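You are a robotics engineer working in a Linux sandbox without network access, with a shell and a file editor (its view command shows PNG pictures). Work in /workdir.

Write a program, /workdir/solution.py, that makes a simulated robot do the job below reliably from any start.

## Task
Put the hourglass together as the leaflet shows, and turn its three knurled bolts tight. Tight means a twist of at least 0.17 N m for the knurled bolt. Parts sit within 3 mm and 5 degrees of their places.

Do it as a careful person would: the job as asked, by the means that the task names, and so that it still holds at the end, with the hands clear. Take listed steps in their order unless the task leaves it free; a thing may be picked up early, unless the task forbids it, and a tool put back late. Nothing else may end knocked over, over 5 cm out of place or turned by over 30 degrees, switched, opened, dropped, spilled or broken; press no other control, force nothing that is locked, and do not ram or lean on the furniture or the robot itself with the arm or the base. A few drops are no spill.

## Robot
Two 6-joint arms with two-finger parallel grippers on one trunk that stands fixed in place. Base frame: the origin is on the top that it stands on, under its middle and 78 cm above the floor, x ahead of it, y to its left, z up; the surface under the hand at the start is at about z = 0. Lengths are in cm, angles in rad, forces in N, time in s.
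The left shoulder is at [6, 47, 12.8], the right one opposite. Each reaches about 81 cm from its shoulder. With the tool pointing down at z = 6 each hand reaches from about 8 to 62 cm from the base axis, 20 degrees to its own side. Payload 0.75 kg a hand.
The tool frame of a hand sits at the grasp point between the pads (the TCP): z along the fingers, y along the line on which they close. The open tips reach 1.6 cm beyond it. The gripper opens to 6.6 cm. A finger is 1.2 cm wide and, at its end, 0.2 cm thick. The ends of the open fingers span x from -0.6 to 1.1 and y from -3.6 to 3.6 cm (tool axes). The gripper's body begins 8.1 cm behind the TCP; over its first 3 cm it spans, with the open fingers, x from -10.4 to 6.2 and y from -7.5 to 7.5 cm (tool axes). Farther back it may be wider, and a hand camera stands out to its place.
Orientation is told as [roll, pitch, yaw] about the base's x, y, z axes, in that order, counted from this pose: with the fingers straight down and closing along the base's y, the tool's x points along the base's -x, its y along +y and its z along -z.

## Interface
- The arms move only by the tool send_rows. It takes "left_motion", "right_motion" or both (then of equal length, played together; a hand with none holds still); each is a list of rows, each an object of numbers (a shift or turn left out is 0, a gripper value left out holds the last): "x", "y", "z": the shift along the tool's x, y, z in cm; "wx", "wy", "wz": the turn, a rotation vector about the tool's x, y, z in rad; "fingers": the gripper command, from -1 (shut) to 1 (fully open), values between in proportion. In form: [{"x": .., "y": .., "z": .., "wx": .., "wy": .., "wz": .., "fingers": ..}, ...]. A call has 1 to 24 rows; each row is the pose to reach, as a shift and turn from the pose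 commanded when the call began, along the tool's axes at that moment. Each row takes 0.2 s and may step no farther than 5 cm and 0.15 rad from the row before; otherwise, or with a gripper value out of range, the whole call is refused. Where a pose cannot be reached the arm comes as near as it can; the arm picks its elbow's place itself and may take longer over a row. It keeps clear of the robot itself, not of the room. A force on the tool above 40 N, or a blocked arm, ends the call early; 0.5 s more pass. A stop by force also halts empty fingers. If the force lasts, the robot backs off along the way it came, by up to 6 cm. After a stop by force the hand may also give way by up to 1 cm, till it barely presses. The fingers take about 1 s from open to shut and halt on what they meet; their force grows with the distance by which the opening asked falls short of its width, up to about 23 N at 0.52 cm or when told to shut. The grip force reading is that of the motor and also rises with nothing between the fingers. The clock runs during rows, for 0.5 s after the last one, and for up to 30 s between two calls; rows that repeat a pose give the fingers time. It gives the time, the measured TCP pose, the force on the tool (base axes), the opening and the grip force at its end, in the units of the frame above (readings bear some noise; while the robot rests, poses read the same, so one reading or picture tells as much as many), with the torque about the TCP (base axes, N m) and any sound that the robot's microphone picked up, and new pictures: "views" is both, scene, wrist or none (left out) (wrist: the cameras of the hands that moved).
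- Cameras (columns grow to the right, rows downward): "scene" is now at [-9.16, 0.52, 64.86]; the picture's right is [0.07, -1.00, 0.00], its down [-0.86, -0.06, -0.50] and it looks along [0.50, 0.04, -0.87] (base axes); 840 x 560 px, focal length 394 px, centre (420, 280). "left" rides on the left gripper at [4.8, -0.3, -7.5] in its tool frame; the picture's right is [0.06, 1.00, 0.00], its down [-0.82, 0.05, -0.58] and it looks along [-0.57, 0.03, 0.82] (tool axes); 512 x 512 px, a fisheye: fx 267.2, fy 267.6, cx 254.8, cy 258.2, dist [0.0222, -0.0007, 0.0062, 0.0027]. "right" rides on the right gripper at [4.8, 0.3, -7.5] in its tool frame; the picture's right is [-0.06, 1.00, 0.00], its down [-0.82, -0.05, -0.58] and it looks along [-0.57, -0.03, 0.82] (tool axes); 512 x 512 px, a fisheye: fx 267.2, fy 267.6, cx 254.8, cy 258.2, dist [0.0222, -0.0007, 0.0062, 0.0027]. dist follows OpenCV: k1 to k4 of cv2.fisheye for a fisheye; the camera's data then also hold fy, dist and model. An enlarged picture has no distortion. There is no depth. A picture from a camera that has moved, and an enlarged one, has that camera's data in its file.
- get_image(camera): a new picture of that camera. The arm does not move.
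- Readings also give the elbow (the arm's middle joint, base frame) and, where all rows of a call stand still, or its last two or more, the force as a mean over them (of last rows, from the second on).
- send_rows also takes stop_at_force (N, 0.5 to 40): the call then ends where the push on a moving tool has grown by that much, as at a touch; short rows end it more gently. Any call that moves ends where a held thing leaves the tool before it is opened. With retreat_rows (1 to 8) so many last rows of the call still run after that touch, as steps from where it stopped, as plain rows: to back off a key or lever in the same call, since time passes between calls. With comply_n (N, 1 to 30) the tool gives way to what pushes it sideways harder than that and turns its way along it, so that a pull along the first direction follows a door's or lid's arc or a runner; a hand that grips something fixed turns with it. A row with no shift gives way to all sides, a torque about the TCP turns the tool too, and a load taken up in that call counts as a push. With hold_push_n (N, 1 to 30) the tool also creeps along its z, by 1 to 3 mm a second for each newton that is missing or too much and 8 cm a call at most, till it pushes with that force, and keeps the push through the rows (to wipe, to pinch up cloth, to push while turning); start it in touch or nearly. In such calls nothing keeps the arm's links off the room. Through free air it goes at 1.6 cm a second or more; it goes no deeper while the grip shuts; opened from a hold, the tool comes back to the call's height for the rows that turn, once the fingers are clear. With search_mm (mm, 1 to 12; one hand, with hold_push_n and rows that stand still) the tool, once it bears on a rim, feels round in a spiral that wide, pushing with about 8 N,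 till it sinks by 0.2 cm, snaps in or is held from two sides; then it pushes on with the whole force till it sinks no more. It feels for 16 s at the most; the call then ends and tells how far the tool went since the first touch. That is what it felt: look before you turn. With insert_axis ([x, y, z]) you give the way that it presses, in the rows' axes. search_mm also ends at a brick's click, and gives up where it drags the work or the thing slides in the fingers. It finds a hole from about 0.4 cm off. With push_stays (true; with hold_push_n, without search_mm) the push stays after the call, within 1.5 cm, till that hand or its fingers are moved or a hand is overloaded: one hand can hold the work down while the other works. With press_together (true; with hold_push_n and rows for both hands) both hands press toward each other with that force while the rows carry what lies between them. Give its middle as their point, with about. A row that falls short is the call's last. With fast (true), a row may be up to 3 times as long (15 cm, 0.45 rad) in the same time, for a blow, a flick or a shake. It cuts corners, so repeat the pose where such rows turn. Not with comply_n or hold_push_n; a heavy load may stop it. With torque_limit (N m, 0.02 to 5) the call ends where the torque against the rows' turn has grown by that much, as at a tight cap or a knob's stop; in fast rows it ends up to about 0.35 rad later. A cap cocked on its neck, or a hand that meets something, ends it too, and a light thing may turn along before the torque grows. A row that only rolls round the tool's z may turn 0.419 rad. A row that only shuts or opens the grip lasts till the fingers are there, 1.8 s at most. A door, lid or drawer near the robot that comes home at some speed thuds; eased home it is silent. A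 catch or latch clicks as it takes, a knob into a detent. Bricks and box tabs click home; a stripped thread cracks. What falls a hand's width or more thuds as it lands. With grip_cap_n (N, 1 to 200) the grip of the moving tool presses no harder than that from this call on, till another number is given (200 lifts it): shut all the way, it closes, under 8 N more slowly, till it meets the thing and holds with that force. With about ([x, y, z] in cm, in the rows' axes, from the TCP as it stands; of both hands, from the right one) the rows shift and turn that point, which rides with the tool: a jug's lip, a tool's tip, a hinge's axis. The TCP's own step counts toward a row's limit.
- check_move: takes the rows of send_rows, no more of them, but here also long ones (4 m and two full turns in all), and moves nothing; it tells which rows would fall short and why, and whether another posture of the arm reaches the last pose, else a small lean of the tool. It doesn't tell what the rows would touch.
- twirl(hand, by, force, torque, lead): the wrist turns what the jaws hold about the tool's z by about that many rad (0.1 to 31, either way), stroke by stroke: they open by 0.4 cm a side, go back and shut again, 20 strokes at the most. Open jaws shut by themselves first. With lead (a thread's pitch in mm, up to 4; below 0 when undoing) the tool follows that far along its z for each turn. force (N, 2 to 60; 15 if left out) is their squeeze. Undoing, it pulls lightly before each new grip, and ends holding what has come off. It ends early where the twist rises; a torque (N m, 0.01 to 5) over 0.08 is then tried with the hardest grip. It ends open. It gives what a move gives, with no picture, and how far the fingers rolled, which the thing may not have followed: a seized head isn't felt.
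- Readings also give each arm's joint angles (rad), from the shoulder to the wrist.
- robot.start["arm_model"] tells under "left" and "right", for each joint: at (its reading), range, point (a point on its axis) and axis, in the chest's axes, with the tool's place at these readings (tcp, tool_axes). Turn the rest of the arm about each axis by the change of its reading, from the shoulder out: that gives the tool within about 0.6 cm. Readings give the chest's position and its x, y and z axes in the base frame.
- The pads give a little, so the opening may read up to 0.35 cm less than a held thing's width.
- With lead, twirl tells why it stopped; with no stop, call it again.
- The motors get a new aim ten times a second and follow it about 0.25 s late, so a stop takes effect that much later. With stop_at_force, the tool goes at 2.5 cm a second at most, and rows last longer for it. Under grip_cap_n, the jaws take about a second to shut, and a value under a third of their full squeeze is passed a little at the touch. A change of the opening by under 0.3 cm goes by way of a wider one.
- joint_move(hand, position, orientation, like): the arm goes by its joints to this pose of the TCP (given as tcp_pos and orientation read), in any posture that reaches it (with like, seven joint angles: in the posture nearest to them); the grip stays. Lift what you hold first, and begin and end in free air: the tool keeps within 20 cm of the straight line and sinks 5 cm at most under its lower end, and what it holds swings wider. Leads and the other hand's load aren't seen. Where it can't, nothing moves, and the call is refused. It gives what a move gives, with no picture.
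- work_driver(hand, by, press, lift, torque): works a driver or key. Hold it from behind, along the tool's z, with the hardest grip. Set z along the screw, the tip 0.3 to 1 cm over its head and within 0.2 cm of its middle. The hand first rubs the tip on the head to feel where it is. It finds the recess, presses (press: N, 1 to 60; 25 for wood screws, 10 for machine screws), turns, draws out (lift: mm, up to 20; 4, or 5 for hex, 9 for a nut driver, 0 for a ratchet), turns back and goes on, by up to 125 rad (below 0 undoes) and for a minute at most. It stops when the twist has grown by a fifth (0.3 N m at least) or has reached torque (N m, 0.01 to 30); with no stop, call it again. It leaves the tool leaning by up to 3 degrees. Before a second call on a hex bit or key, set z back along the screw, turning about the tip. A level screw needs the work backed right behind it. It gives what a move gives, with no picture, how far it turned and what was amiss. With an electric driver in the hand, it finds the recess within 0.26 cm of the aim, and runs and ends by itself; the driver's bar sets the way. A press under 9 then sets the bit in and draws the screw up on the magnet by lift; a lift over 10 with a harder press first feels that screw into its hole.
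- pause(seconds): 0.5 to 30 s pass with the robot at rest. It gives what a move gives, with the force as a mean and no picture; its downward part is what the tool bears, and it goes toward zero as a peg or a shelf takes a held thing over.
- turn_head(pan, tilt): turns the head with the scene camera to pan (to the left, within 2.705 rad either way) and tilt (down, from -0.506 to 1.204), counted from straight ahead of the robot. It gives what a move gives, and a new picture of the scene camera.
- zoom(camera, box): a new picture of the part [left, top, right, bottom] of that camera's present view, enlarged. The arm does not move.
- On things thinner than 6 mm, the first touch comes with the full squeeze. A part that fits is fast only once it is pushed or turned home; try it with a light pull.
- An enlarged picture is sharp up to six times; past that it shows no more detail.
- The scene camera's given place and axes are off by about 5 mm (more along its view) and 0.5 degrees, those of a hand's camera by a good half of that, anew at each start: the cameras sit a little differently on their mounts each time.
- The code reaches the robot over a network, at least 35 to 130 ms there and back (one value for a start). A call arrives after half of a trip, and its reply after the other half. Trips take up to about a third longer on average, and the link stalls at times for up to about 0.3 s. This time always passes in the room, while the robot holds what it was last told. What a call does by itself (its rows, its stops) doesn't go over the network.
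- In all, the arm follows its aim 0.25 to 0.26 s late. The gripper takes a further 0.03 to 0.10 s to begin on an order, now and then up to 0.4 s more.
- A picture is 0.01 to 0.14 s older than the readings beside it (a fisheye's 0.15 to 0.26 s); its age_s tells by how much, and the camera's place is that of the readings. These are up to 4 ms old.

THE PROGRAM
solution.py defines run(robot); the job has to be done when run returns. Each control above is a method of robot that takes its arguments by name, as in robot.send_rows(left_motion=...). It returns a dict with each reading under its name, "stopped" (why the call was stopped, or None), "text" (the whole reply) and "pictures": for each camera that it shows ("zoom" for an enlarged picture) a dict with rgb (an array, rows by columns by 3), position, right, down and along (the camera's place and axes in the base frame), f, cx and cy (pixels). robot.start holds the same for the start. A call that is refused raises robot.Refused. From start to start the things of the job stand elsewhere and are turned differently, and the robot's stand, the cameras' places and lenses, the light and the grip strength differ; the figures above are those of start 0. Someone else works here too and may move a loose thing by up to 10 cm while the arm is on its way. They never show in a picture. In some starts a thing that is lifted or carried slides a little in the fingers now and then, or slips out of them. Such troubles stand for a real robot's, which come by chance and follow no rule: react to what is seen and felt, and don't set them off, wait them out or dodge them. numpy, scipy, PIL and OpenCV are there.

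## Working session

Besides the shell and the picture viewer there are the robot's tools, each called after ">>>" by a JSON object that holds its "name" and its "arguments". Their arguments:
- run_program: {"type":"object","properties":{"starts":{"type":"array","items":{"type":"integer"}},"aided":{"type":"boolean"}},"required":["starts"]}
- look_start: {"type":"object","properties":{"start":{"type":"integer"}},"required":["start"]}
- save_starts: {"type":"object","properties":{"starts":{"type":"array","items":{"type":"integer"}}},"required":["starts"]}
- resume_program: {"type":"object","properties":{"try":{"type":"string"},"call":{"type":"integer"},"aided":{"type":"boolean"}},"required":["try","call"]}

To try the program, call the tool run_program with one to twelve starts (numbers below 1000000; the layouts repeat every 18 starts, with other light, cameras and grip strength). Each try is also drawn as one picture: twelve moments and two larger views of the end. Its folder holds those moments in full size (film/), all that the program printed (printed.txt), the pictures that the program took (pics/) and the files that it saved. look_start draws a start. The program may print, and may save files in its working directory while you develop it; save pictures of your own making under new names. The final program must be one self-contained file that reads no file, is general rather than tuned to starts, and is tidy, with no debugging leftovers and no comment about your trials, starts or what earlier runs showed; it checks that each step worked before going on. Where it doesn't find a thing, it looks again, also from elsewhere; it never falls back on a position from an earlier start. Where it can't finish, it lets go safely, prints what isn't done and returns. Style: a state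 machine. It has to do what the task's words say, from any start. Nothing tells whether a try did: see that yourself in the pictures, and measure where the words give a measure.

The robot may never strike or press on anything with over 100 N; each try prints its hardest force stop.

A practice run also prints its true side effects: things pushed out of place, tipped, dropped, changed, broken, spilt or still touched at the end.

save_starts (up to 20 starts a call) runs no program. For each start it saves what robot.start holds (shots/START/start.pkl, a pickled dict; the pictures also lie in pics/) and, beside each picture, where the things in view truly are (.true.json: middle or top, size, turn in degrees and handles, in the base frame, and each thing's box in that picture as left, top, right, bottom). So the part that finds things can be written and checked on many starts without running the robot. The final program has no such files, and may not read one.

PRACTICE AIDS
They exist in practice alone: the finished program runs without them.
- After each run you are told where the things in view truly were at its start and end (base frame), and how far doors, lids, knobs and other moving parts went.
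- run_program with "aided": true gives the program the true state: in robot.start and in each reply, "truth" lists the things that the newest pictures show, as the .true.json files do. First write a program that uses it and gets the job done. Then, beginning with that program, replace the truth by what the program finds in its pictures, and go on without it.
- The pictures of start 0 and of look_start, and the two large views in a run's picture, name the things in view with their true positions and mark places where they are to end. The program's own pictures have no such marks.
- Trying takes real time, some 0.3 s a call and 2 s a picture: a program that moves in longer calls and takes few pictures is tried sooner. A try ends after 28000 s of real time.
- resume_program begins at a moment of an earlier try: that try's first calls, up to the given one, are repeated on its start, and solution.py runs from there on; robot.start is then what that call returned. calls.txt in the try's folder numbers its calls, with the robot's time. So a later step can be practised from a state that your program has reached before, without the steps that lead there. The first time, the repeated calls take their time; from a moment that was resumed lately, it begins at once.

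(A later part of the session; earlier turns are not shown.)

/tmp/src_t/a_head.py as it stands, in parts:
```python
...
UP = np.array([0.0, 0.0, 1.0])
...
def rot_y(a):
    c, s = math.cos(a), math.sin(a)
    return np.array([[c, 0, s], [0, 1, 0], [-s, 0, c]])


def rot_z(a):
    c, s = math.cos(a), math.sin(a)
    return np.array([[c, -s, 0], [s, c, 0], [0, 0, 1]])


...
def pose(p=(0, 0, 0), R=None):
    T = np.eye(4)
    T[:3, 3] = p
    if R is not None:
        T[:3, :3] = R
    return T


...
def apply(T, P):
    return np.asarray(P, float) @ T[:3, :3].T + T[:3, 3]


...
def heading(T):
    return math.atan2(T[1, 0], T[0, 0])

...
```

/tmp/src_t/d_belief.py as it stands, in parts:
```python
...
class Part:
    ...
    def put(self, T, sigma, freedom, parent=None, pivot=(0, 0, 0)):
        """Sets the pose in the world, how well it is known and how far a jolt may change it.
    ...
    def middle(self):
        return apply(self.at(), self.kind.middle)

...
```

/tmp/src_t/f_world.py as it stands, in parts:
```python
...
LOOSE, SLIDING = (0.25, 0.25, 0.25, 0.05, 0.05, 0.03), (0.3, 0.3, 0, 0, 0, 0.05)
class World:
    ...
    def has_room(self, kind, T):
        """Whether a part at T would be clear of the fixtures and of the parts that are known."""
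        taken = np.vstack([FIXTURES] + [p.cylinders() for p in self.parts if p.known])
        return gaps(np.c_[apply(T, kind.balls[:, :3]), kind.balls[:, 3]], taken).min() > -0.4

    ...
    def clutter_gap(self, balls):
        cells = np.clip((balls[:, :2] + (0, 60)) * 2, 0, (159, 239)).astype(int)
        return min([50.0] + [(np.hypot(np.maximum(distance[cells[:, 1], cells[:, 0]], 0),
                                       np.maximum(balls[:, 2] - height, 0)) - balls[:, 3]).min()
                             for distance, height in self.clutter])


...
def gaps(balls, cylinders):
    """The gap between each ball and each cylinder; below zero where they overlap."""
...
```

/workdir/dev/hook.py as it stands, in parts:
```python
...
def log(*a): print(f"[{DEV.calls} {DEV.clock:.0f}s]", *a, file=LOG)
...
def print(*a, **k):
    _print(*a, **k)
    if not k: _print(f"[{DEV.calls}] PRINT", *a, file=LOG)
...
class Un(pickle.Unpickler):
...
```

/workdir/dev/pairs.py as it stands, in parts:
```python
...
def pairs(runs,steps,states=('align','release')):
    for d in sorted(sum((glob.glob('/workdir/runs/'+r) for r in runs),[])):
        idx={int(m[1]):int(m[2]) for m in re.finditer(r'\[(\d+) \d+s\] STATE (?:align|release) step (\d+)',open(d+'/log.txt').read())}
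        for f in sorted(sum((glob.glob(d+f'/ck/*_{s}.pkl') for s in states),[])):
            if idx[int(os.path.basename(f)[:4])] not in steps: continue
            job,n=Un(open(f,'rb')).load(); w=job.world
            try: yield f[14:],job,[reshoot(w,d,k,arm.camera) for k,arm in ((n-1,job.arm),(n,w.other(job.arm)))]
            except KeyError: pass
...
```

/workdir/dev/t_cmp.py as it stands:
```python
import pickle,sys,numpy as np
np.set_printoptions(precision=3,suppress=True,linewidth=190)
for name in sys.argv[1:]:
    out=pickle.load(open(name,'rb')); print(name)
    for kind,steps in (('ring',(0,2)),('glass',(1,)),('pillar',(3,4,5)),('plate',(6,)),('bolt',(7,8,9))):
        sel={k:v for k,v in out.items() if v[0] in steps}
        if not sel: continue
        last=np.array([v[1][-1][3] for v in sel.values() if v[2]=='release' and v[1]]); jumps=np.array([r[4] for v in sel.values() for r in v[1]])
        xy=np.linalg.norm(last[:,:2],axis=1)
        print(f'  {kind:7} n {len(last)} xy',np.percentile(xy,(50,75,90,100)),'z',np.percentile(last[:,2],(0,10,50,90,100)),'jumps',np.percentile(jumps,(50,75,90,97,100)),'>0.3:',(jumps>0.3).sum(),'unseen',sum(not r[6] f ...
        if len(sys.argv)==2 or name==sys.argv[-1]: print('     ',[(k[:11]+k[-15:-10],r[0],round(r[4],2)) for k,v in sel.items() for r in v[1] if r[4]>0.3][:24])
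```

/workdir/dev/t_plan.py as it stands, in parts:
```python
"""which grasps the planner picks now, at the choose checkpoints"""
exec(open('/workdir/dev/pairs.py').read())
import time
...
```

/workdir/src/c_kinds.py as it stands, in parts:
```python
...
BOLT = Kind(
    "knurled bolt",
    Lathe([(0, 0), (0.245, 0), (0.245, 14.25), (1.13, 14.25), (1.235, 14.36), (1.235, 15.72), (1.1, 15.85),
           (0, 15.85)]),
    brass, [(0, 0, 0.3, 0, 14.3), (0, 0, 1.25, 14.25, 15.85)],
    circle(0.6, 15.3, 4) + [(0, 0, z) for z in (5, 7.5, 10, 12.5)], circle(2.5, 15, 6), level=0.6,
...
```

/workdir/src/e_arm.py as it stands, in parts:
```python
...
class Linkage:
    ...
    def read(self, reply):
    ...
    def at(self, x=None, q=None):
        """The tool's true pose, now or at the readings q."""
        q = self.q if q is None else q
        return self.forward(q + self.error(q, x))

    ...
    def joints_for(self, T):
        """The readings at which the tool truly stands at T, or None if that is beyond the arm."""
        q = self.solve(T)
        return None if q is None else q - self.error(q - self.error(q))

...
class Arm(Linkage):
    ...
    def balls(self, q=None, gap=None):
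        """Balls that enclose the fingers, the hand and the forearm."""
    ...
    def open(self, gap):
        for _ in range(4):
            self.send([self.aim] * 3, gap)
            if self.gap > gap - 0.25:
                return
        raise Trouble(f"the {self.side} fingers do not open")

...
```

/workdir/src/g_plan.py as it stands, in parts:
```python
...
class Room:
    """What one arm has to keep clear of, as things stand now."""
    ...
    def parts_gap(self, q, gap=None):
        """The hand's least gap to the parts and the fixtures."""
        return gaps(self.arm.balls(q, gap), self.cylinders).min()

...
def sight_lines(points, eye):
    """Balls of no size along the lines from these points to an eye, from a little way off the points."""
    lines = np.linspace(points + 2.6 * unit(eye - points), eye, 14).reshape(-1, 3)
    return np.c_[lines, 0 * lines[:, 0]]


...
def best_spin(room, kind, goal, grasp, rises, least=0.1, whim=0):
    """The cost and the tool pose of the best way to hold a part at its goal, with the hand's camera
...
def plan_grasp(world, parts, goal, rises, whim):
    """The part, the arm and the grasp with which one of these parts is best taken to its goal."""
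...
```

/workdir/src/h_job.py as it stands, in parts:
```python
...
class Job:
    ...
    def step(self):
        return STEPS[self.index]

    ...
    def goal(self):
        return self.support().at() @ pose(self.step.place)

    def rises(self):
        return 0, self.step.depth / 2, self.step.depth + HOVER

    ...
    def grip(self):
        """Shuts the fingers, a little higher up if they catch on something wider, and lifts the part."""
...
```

```bash
cd /workdir; export OMP_NUM_THREADS=1; cat > dev/t_plan2.py <<'E'
exec(open('/workdir/dev/pairs.py').read())
import time
for f in sorted(sum((glob.glob('/workdir/runs/'+a) for a in sys.argv[1:]),[])):
    job,n=Un(open(f,'rb')).load(); w=job.world
    if None not in job.fitted or job.fitted.index(None)!=3 or (job.arm and job.arm.load): continue
    out=f[14:26]+' base %s %.0f'%(w.base.at()[:2,3].round(0),math.degrees(heading(w.base.at())))
    for job.index in (3,5,4):
        loose=[p for p in w.parts if p.kind is job.step.kind and p.known and p not in job.fitted]
        part,arm,grasp=plan_grasp(w,loose,job.goal(),job.rises(),0); room=Room(w,arm,[part])
        c,T=best_spin(room,part.kind,job.goal(),grasp,job.rises(),-0.05); eye=(T@arm.camera.mount)[:3,3]+UP*job.step.depth
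        out+=' | %s c %.1f s %.1f cl %.1f q3 %.2f'%(arm.side[0],c,gaps(sight_lines(job.goal()[None,:3,3]+UP*job.step.depth,eye),room.cylinders).min(),room.parts_gap(arm.joints_for(T),part.kind.grip.width+1.2),arm.joints_for(T)[2])
        part.put(job.goal(),[.03]*6,[.03]*6,w.base); job.fitted[job.index]=part
    print(out)
E
python3 dev/t_plan2.py '024_*/ck/*_choose.pkl' '023_*/ck/*_choose.pkl'; python3 dev/t_cmp.py /tmp/n_a.pkl /tmp/n_a2.pkl | tail -30
```

```text
023_start1/c base [30. -1.] 0 | l c 5.0 s 2.3 cl 0.5 q3 1.08 | l c 5.7 s 2.3 cl 0.4 q3 0.94 | l c 0.1 s 2.4 cl 2.0 q3 1.60
023_start10/ base [24. -3.] 25 | l c 1.9 s 2.4 cl 1.5 q3 1.06 | l c 6.8 s -1.3 cl 1.0 q3 1.11 | l c 0.2 s 2.4 cl 1.5 q3 1.56
023_start12/ base [29. -2.] -0 | l c 5.2 s 2.3 cl 0.4 q3 1.04 | l c 5.6 s 2.3 cl 0.5 q3 0.89 | l c 0.0 s 2.4 cl 1.9 q3 1.57
023_start13/ base [29. -7.] 20 | l c 4.9 s 2.3 cl 0.7 q3 0.93 | l c 8.7 s -1.7 cl 0.7 q3 0.87 | l c 0.6 s 2.3 cl 1.4 q3 1.48
023_start3/c base [29. -6.] 8 | l c 5.4 s 2.3 cl 0.5 q3 0.91 | l c 7.2 s 2.3 cl 0.0 q3 0.79 | l c 0.2 s 2.3 cl 1.7 q3 1.53
023_start4/c base [28. -3.] -3 | l c 5.5 s 2.3 cl 0.3 q3 1.03 | l c 5.5 s 2.3 cl 0.5 q3 0.93 | l c 0.1 s 2.4 cl 2.0 q3 1.58
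023_start6/c base [24. -6.] 33 | l c 1.8 s 2.3 cl 1.5 q3 1.11 | l c 7.4 s -1.3 cl 1.0 q3 0.92 | l c 0.5 s 2.3 cl 1.5 q3 1.52
023_start8/c base [28. -1.] 3 | l c 4.2 s 2.4 cl 1.0 q3 0.82 | l c 5.3 s 2.3 cl 0.6 q3 0.95 | l c 0.1 s 2.4 cl 1.8 q3 1.64
023_start9/c base [27. -6.] 17 | l c 4.6 s 2.3 cl 1.0 q3 0.78 | l c 7.9 s -1.2 cl 1.2 q3 0.71 | l c 0.3 s 2.3 cl 1.8 q3 1.51
024_start18/ base [29. -5.] 2 | l c 5.4 s 2.3 cl 0.5 q3 0.94 | l c 7.0 s 2.3 cl 0.1 q3 0.80 | l c 0.1 s 2.3 cl 1.9 q3 1.61
024_start20/ base [26. -9.] 4 | l c 5.7 s 2.3 cl 0.5 q3 0.82 | l c 9.7 s -1.7 cl 0.6 q3 0.73 | l c 0.1 s 2.3 cl 1.6 q3 1.50
024_start22/ base [28. -3.] -3 | l c 5.1 s 2.3 cl 0.5 q3 1.03 | l c 5.7 s 2.3 cl 0.4 q3 0.92 | l c 0.1 s 2.4 cl 1.9 q3 1.58
024_start23/ base [26. -3.] -4 | l c 4.7 s 2.3 cl 0.6 q3 1.07 | l c 5.8 s 2.3 cl 0.4 q3 0.92 | l c 0.1 s 2.4 cl 1.8 q3 1.59
024_start25/ base [22. -3.] 17 | l c 2.2 s 2.4 cl 1.5 q3 1.00 | l c 6.7 s -1.4 cl 1.1 q3 1.11 | l c 0.2 s 2.4 cl 1.5 q3 1.59
024_start28/ base [24. -3.] 25 | l c 2.0 s 2.4 cl 1.5 q3 1.05 | l c 6.8 s -1.4 cl 1.0 q3 1.10 | l c 0.3 s 2.4 cl 1.5 q3 1.56
024_start29/ base [23. -3.] 10 | l c 2.7 s 2.4 cl 1.5 q3 0.90 | l c 6.6 s 2.3 cl 0.4 q3 0.67 | l c 0.1 s 2.4 cl 1.5 q3 1.63
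024_start31/ base [29. -7.] 20 | l c 5.1 s 2.3 cl 0.9 q3 0.69 | l c 8.8 s -1.6 cl 0.7 q3 0.87 | l c 0.4 s 2.3 cl 1.5 q3 1.48
024_start32/ base [25. -2.] 35 | l c 1.4 s 2.3 cl 1.5 q3 1.26 | l c 6.6 s -1.4 cl 1.1 q3 1.13 | l c 0.5 s 2.4 cl 1.4 q3 1.52
024_start33/ base [26.  3.] -6 | l c 2.9 s 2.4 cl 1.4 q3 0.87 | l c 2.9 s 2.4 cl 1.5 q3 0.86 | l c 0.0 s 2.3 cl 1.8 q3 1.96
024_start34/ base [26. -9.] -7 | r c 1.3 s 2.3 cl 1.5 q3 1.36 | r c 1.3 s 2.3 cl 1.4 q3 2.13 | l c 0.1 s 2.3 cl 1.8 q3 1.49
024_start35/ base [31. -2.] -1 | l c 5.2 s 2.3 cl 0.5 q3 0.95 | l c 5.7 s 2.3 cl 0.5 q3 0.85 | l c 0.1 s 2.4 cl 1.8 q3 1.54
/tmp/n_a.pkl
  glass   n 20 xy [0.111 0.12  0.122 0.134] z [-0.042 -0.042 -0.03  -0.013  0.005] jumps [0.01  0.038 0.12  0.212 0.266] >0.3: 0 unseen 0
  pillar  n 57 xy [0.057 0.088 0.138 0.227] z [-0.088 -0.01   0.012  0.037  0.253] jumps [0.023 0.059 0.166 0.474 1.533] >0.3: 20 unseen 2
/tmp/n_a2.pkl
  glass   n 20 xy [0.111 0.12  0.122 0.134] z [-0.042 -0.042 -0.03  -0.012  0.005] jumps [0.01  0.037 0.12  0.209 0.266] >0.3: 0 unseen 0
      []
  pillar  n 57 xy [0.063 0.1   0.132 0.262] z [-0.078 -0.012  0.013  0.042  0.849] jumps [0.024 0.061 0.209 0.437 1.469] >0.3: 23 unseen 0
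      [('023_start3//0171', 176, 0.37), ('023_start3//0270', 274, 0.32), ('023_start4//0246', 287, 1.43), ('023_start4//0246', 299, 0.92), ('023_start4//0392', 408, 0.47), ('023_start6//0213', 236, 0.88), ('024_start18/0426', 429, 0.35), ('024_start20/0271', 321, 0.38), ('024_start22/0214', 232, 0.39), ('024_start22/0214', 251, 0.36), ('024_start22/0214', 254, 0.44), ('024_start22/0214', 262, 1.47), ('024_start22/0214', 273, 0.37), ('024_start22/0384', 414, 0.3), ('024_start22/0384', 438, 0.89), ('024_start23/0248', 264, 0.56), ('024_start23/0248', 276, 0.98), ('024_start23/0248', 284, 0.4), ('024_start23/0248', 292, 1.28), ('024_start25/0275', 294, 0.39), ('024_start29/0288', 315, 0.36), ('024_start32/0211', 230, 0.36), ('024_start34/0224', 271, 0.31)]
```

```bash
cd /workdir; cat > dev/t_steps.py <<'E'
"""per run: calls per step and number of centre states (tries)"""
import sys,glob,re,collections
for d in sorted(sum((glob.glob('/workdir/runs/'+a) for a in sys.argv[1:]),[])):
    try: L=open(d+'/log.txt').read()
    except OSError: continue
    c=collections.Counter(int(m[1]) for m in re.finditer(r'STATE centre step (\d+)',L))
    tr=re.findall(r'\[(\d+) \d+s\] TROUBLE (.*)',L)
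    last=re.findall(r'\[(\d+) (\d+)s\]',L)[-1]
    print(d[14:].ljust(14),' '.join('%2d'%c[i] for i in range(10)),'calls',last[0],'t',last[1],tr if tr else '')
E
python3 dev/t_steps.py '023_*' '024_*'; ls /tmp/n_b.pkl; ps aux | grep t_replay | head -3
```

```text
023_start1      1  2  1  1  1  1  1  1  1  1 calls 884 t 1382 [('77', 'the fingers did not close on the sand glass')]
023_start10     1  1  1  1  1  1  1  1  3  1 calls 996 t 1602 [('450', 'the right arm did not get where it was sent'), ('520', 'the right arm cannot reach'), ('815', "the bolt's head is not to be seen")]
023_start12     1  1  1  1  1  1  1  1  1  1 calls 853 t 1330 
023_start13     1  1  1  1  1  1  1  1  1  1 calls 892 t 1324 
023_start3      1  1  1  2  1  1  1  1  1  1 calls 858 t 1279 
023_start4      2  1  1  1  4  5  1  1  1  1 calls 1022 t 1495 
023_start6      1  2  2  1  1  2  1  1  1  1 calls 921 t 1426 [('500', 'no knurled bolt is to be seen')]
023_start8      1  1  1  1  1  1  1  1  1  1 calls 860 t 1321 
023_start9      1  1  2  1  1  1  2  1  1  1 calls 833 t 1249 
024_start18     1  1  1  1  1  1  2  1  1  1 calls 1054 t 1737 [('83', 'the left arm stopped short: stopped in row 8 (left hand): the held thing left the tool; the commanded pose is now the measured one'), ('127', 'the fingers did not close on the sand glass'), ('169', 'the fingers did not close on the sand glass'), ('211', 'the fingers did not close on the sand glass'), ('467', 'the right arm stopped short: stopped in row 9 (right hand): the held thing left the tool; the commanded pose is now the measured one')]
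024_start20     1  1  1  1  1  2  1  1  1  1 calls 950 t 1488 [('487', 'the right arm stopped short: stopped in row 11 (right hand): the held thing left the tool; the commanded pose is now the measured one')]
024_start22     1  1  1  1  6  0  0  0  0  0 calls 489 t 857 [('318', 'the left arm did not get where it was sent'), ('363', 'a pillar has been moved'), ('440', 'the pillar or its place is not to be seen'), ('444', 'the left arm did not get where it was sent'), ('461', 'no free spot for the pillar'), ('475', 'no free spot for the pillar'), ('489', 'no free spot for the pillar'), ('489', 'no free spot for the pillar'), ('489', 'no free spot for the pillar'), ('489', 'no free spot for the pillar')]
024_start23     1  1  3  1  5  1  1  1  1  1 calls 1024 t 1550 [('372', 'the left arm did not get where it was sent')]
024_start25     1  1  1  1  1  1  1  1  1  1 calls 847 t 1352 [('87', 'the fingers did not close on the sand glass')]
024_start28     1  1  1  1  1  1  1  1  1  1 calls 813 t 1280 
024_start29     1  1  1  1  1  1  1  1  1  1 calls 836 t 1336 [('115', 'the cork ring is not where it was')]
024_start31     1  1  1  1  1  1  1  1  1  1 calls 834 t 1322 
024_start32     1  1  1  1  1  1  1  1  1  1 calls 822 t 1277 
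024_start33     1  1  1  1  1  1  1  1  1  1 calls 847 t 1299 
024_start34     1  1  1  1  2  1  1  1  1  1 calls 877 t 1362 
024_start35     2  1  1  1  1 22  1  1  1  1 calls 1344 t 1870 [('708', 'the pillar does not go in')]
agent     8060  0.0  0.0   4320  2664 ?        S    05:07   0:00 grep t_replayls: cannot access '/tmp/n_b.pkl': No such file or directory
```

```bash
cd /workdir; for s in "024_start18 83" "024_start18 467" "024_start20 487"; do set -- $s; grep -n -B7 -A6 "^\[$2 .*CALL" runs/$1/log.txt | cut -c1-230; echo; done; grep -h -m1 "File" runs/*/log.txt runs/*/printed.txt | head -3; cat dev/build.py
```

```text
187-[77 139s]   see l sand glass 1: True n 235 sup 0.70 sur 1.5 dbt 1.9 off [-0.08 -0.03 -0.02] [-0.005  0.004  0.001] (wide 0.69)
188-[78 141s]   move l n=2 tip [17.28 27.62 11.9 ] err [ 0.1   0.03 -0.12] dq [-4.  7. -1. -1. -0. -6.] F [-1.4  0.5  2.5] gap 4.22 0.1
189-[79 141s]   see l sand glass 1: True n 236 sup 0.72 sur 0.7 dbt 1.2 off [ 0.   -0.01 -0.03] [-0.     0.001  0.   ] 
190-[80 143s]   move l n=2 tip [17.21 27.57 10.41] err [ 0.01 -0.02 -0.04] dq [-1.  3. -0.  0. -1. -2.] F [0.3 1.  1.6] gap 4.22 0.1
191-[81 143s]   see l sand glass 1: True n 222 sup 0.78 sur 1.7 dbt 1.2 off [-0.02 -0.03 -0.06] [-0.002  0.001  0.   ] 
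192-[81 143s] STATE grip step 1 cpu 13 left sand glass 1
193-[82 145s]   shut l -> 2.26 f 32.8 shift [ 0.22 -0.04  0.24]
194:[83 148s]   CALL send_rows {} -> stopped in row 8 (left hand): the held thing left the tool; the commanded pose is now the measured one | left joints allow a turn about the tool's z of: [4.014, -1.92] stopped in row 8 (left ha
195-[83 148s]   move l n=4 tip [17.47 27.5  13.13] err [ 0.03 -0.04 -0.03] dq [ 1.  5. -2. -3.  2.  5.] F [ 0.1 -0.1  0. ] gap 0.0 26.0
196-[83 148s] TROUBLE the left arm stopped short: stopped in row 8 (left hand): the held thing left the tool; the commanded pose is now the measured one
197-[83] PRINT setback at the sand glass: the left arm stopped short: stopped in row 8 (left hand): the held thing left the tool; the commanded pose is now the measured one
198-[83 148s] STATE recover step 1 cpu 13 left sand glass 1
199-[84 149s]   open l -> 4.22 f 0.0 shift [-0.04 -0.01 -0.01]
200-[86 155s]   move l n=15 tip [28.99 36.91 25.75] err [ 0.05 -0.07 -0.03] dq [ 1.  2.  0.  1. -3.  5.] F [-1.5  0.1 -1.8] gap 4.22 0.1

1056-[462 806s]   see r top plate 1: True n 135 sup 0.82 sur 0.7 dbt 1.4 off [-0.01 -0.02  0.  ] [-0.    -0.001  0.   ] 
1057-[462 806s] STATE grip step 6 cpu 65 right top plate 1
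1058-[463 808s]   shut r -> 2.95 f 33.1 shift [-0.01 -0.03 -0.01]
1059-[464 810s]   move r n=3 tip [ 45.06 -14.27   2.18] err [0.02 0.01 0.12] dq [-0. -1. -3. -1.  4.  2.] F [-1.8 -1.5 -1.3] gap 2.95 33.5
1060-[464 810s] STATE carry step 6 cpu 65 right top plate 1
1061-[465 810s]   see r top plate 1: True n 65 sup 0.80 sur 0.2 dbt 6.4 off [-0.01 -0.01 -0.  ] [-0.001 -0.003 -0.004] 
1062-[467 813s]   NEWPOS three-armed top plate [ 44.6 -11.8   0.6] yaw -52.0 tilt 0
1063:[467 813s]   CALL send_rows {} -> stopped in row 9 (right hand): the held thing left the tool; the commanded pose is now the measured one | right joints allow a turn about the tool's z of: [3.84, -2.094] stopped in row 9 (rig
1064-[467 813s]   move r n=17 tip [ 42.95 -13.71  13.98] err [15.74 -5.82 -3.21] dq [-418.  278. -296.  202.  156. -913.] F [0.2 0.6 1.3] gap 0.0 23.4
1065-[467 813s] TROUBLE the right arm stopped short: stopped in row 9 (right hand): the held thing left the tool; the commanded pose is now the measured one
1066-[467] PRINT setback at the top plate: the right arm stopped short: stopped in row 9 (right hand): the held thing left the tool; the commanded pose is now the measured one
1067-[467 813s] STATE recover step 6 cpu 66 right top plate 1
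1068-[468 814s]   open l -> 4.84 f 0.0 shift [0.01 0.01 0.  ]
1069-[469 816s]   open r -> 4.78 f 0.0 shift [ 0.02  0.   -0.18]

968-[481 746s]   move r n=2 tip [ 25.81 -26.91  17.33] err [0.04 0.02 0.15] dq [ 3. -1. -4. -5.  3.  5.] F [ 0.4 -0.7  1.3] gap 4.2 0.0
969-[482 746s]   see r knurled bolt 3: True n 186 sup 0.77 sur 1.0 dbt 1.0 off [0.06 0.02 0.02] [ 0.    -0.002 -0.   ] 
970-[483 749s]   move r n=3 tip [ 25.9  -26.78  15.15] err [0.11 0.15 0.03] dq [ 1.  5. -4.  0. -3.  3.] F [0.4 0.3 0.9] gap 4.2 0.1
971-[484 749s]   see r knurled bolt 3: True n 188 sup 0.77 sur 1.0 dbt 1.2 off [ 0.05 -0.02  0.  ] [-0.    -0.001 -0.   ] 
972-[485 750s]   inch r want [-0.1  -0.16 -0.03] got [-0.07 -0.22 -0.12] daim [ 0.  0.  0. -4. 10.  0.] dq [ 0. -1.  3. -6.  7.  3.] F 2.0
973-[485 750s] STATE grip step 9 cpu 73 right knurled bolt 3
974-[486 752s]   shut r -> 2.4 f 23.1 shift [-0.04  0.02 -0.01]
975:[487 754s]   CALL send_rows {} -> stopped in row 11 (right hand): the held thing left the tool; the commanded pose is now the measured one | right joints allow a turn about the tool's z of: [2.967, -2.967] stopped in row 11 (r
976-[487 754s]   move r n=8 tip [ 25.64 -27.16  19.84] err [-0.15 -0.18 -0.08] dq [-3. -2.  2.  4.  8. -5.] F [0.4 0.7 0.7] gap 0.0 18.1
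977-[487 754s] TROUBLE the right arm stopped short: stopped in row 11 (right hand): the held thing left the tool; the commanded pose is now the measured one
978-[487] PRINT setback at the bolt 3: the right arm stopped short: stopped in row 11 (right hand): the held thing left the tool; the commanded pose is now the measured one
979-[487 754s] STATE recover step 9 cpu 73 right knurled bolt 3
980-[488 756s]   open r -> 4.2 f 0.1 shift [ 0.   -0.   -0.01]
981-[490 760s]   move r n=6 tip [ 28.07 -35.46  25.55] err [-0.01  0.19 -0.11] dq [ 7.  3.  2. -0. -3. 12.] F [-0.5  0.7  0.4] gap 4.2 0.2

  File "solution.py", line 1568, in run
  File "solution.py", line 1568, in run
  File "solution.py", line 1702, in run
"""build.py final | dev [checkpoint [experiment.py]]"""
import glob,sys,re,os
src=''.join(open(f).read() for f in sorted(glob.glob('/workdir/src/*.py'))).rstrip()+'\n'
if sys.argv[1]=='dev':
    job=open('/workdir/src/h_job.py').read()
    names=sorted(set(re.findall(r'"([a-z_]+)"',job))&set(re.findall(r'def (\w+)\(self\)',job)))
    ck=os.path.abspath(glob.glob(sys.argv[2])[0]) if len(sys.argv)>2 and sys.argv[2]!='-' else None
    src+=f'\nSTATE_NAMES = {names!r}\nRESUME = {ck!r}\n'+open('/workdir/dev/hook.py').read()
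    if len(sys.argv)>3: src+=open(sys.argv[3]).read()
    print(ck)
compile(src,'solution.py','exec'); open('/workdir/solution.py','w').write(src)
```

```bash
cd /workdir; ls shots | tr '\n' ' '; head -3 runs/024_start22/calls.txt | cut -c1-300; ls runs/024_start22 | head -20; python3 - <<'E'
import pickle
d=pickle.load(open('/workdir/shots/1/start.pkl','rb')); print(d['left_tcp_pos'],d['right_tcp_pos'])
E
```

```text
0 1 10 11 12 13 14 15 16 17 2 3 4 5 6 7 8 9 1 1.7 s joint_move
2 3.6 s joint_move
3 4.9 s turn_head
calls.txt
ck
film
film.png
log.txt
ov
pics
printed.txt
solution.py
[31.16, 16.92, 27.31] [27.86, -8.12, 27.21]
```

>>> {"name": "save_starts", "arguments": {"starts": [18,22,23,35]}}

```text
shots/18: start.pkl, pics/000_scene.true.json, pics/000_right.true.json, pics/000_left.true.json
shots/22: start.pkl, pics/000_scene.true.json, pics/000_right.true.json, pics/000_left.true.json
shots/23: start.pkl, pics/000_scene.true.json, pics/000_right.true.json, pics/000_left.true.json
shots/35: start.pkl, pics/000_scene.true.json, pics/000_right.true.json, pics/000_left.true.json
```

```bash
cd /workdir; export OMP_NUM_THREADS=1; cat > dev/t_lying.py <<'E'
"""how often a lying pillar or bolt can be taken to its place with one grasp"""
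exec(open('/workdir/dev/pairs.py').read())
import time
rng=np.random.default_rng(1); tot={}
for f in sorted(sum((glob.glob('/workdir/runs/'+a) for a in sys.argv[2:]),[])):
    job,n=Un(open(f,'rb')).load(); w=job.world
    if None not in job.fitted or job.fitted.index(None) not in eval(sys.argv[1]) or (job.arm and job.arm.load): continue
    job.index=job.fitted.index(None); kind=job.step.kind
    loose=[p for p in w.parts if p.kind is kind and p.known and p not in job.fitted]
    part=loose[0]; home=part.middle(); out=''
    part.known=False
    for a in np.linspace(0,2*math.pi,8,False):
        R=rot_z(a)@rot_y(math.pi/2-0.07*(kind is BOLT))
        for k in range(50):
            m=home*(1,1,0)+R[:,2]*rng.uniform(6,11)+np.r_[rng.normal(0,3,2),0]
            T=pose(m+UP*(0.75 if kind is BOLT else .89)-R@kind.middle,R); part.known=False
            if w.has_room(kind,T) and w.clutter_gap(np.c_[apply(T,kind.balls[:,:3]),kind.balls[:,3]])>0: break
        else: out+=' ....'; continue
        part.put(T,[.05]*6,LOOSE,pivot=kind.middle); t=time.time()
        try:
            r=plan_grasp(w,[part],job.goal(),job.rises(),0); arm,grasp=r[1:3]; ok=1
            out+=' %s%.1f'%(arm.side[0],math.acos(-grasp[2,2]))
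        except Trouble: out+=' ----'; ok=0
        tot.setdefault(job.index,[]).append(ok)
    print(f[14:26],job.index,home[:2].round(0),out,'%.1fs'%(time.time()-t))
print({k:round(np.mean(v),2) for k,v in tot.items()})
E
python3 dev/t_lying.py "(3,4,5,7,8,9)" '024_start2[358]/ck/*_choose.pkl' '024_start3[15]/ck/*_choose.pkl'
```

```text
024_start23/ 3 [36. 22.]  l1.1 l1.1 l1.1 l1.1 l0.9 ---- r0.9 ---- 0.0s
024_start23/ 4 [36. 22.]  ---- l1.1 l1.1 l1.1 l0.9 l0.9 .... ---- 0.0s
024_start23/ 5 [36. 22.]  ---- l0.9 l0.9 ---- l0.9 .... l0.9 ---- 0.0s
024_start23/ 7 [ 27. -17.]  r1.1 l0.9 ---- l0.8 r0.8 ---- r1.1 r0.8 0.2s
024_start23/ 8 [ 27. -17.]  r1.1 l0.8 ---- l1.1 r0.8 ---- r0.8 r0.8 0.2s
024_start23/ 9 [ 27. -17.]  r1.1 l0.9 .... r1.1 r0.8 ---- r1.1 r0.8 0.1s
024_start25/ 3 [17. 17.]  l1.1 l1.1 l1.1 l1.1 l0.9 ---- l1.1 .... 0.2s
024_start25/ 4 [29. 17.]  l1.1 l1.1 l1.1 ---- l0.9 .... ---- l1.1 0.1s
024_start25/ 5 [29. 17.]  ---- ---- ---- ---- ---- .... r1.1 ---- 0.1s
024_start25/ 7 [ 30. -19.]  r1.1 r1.1 l1.1 ---- r0.8 .... .... r0.8 0.2s
024_start25/ 8 [ 24. -20.]  r1.1 l0.8 .... r1.1 r0.8 r1.1 r0.8 .... 0.2s
024_start25/ 9 [ 24. -20.]  r1.1 l0.8 l0.8 ---- r0.8 ---- .... .... 0.3s
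024_start28/ 3 [17. 20.]  l0.9 l1.1 l1.1 l1.1 l0.9 ---- l1.1 .... 0.2s
024_start28/ 4 [23. 21.]  l1.1 l1.1 ---- ---- l0.9 l1.1 .... ---- 0.1s
024_start28/ 5 [29. 21.]  ---- ---- ---- ---- ---- .... r0.9 ---- 0.0s
024_start28/ 7 [ 38. -16.]  r1.1 l1.1 l0.8 l1.1 r0.8 r1.1 .... r1.1 0.1s
024_start28/ 8 [ 38. -16.]  ---- ---- l0.9 ---- r0.8 r1.1 .... r1.1 0.2s
024_start28/ 9 [ 38. -16.]  r1.1 ---- l0.8 .... r0.8 r1.1 .... r1.1 0.2s
024_start31/ 3 [25. 14.]  ---- l1.1 l1.1 l1.1 l0.9 l1.1 r1.1 .... 0.2s
024_start31/ 4 [37. 16.]  l1.1 l1.1 l1.1 ---- l0.9 .... r0.9 ---- 0.0s
024_start31/ 5 [37. 16.]  ---- l1.1 l1.1 l1.1 l1.1 .... .... ---- 0.1s
024_start31/ 7 [ 26. -22.]  r0.9 ---- l0.9 r1.1 r0.8 r1.1 r0.8 .... 0.2s
024_start31/ 8 [ 26. -22.]  r1.1 l1.1 ---- r1.1 r0.8 ---- r1.1 .... 0.2s
024_start31/ 9 [ 26. -22.]  r1.1 r1.1 r1.1 r1.1 r0.8 ---- .... .... 0.2s
024_start35/ 3 [20. 21.]  l1.1 l1.1 ---- ---- l0.9 l1.1 l1.1 l1.1 0.1s
024_start35/ 4 [20. 21.]  l1.1 l1.1 l1.1 ---- l0.9 ---- .... ---- 0.1s
024_start35/ 5 [26. 20.]  l1.1 l1.1 l0.9 ---- l0.9 .... ---- l1.1 0.1s
024_start35/ 7 [ 41. -19.]  ---- l1.1 l0.8 ---- r0.8 r1.1 .... r0.8 0.2s
024_start35/ 8 [ 41. -19.]  ---- ---- l0.8 ---- r0.8 r1.1 .... r1.1 0.1s
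024_start35/ 9 [ 41. -19.]  ---- ---- l0.8 ---- r0.8 r1.1 r0.8 r0.8 0.2s
{3: np.float64(0.81), 4: np.float64(0.66), 5: np.float64(0.44), 7: np.float64(0.83), 8: np.float64(0.71), 9: np.float64(0.76)}
```

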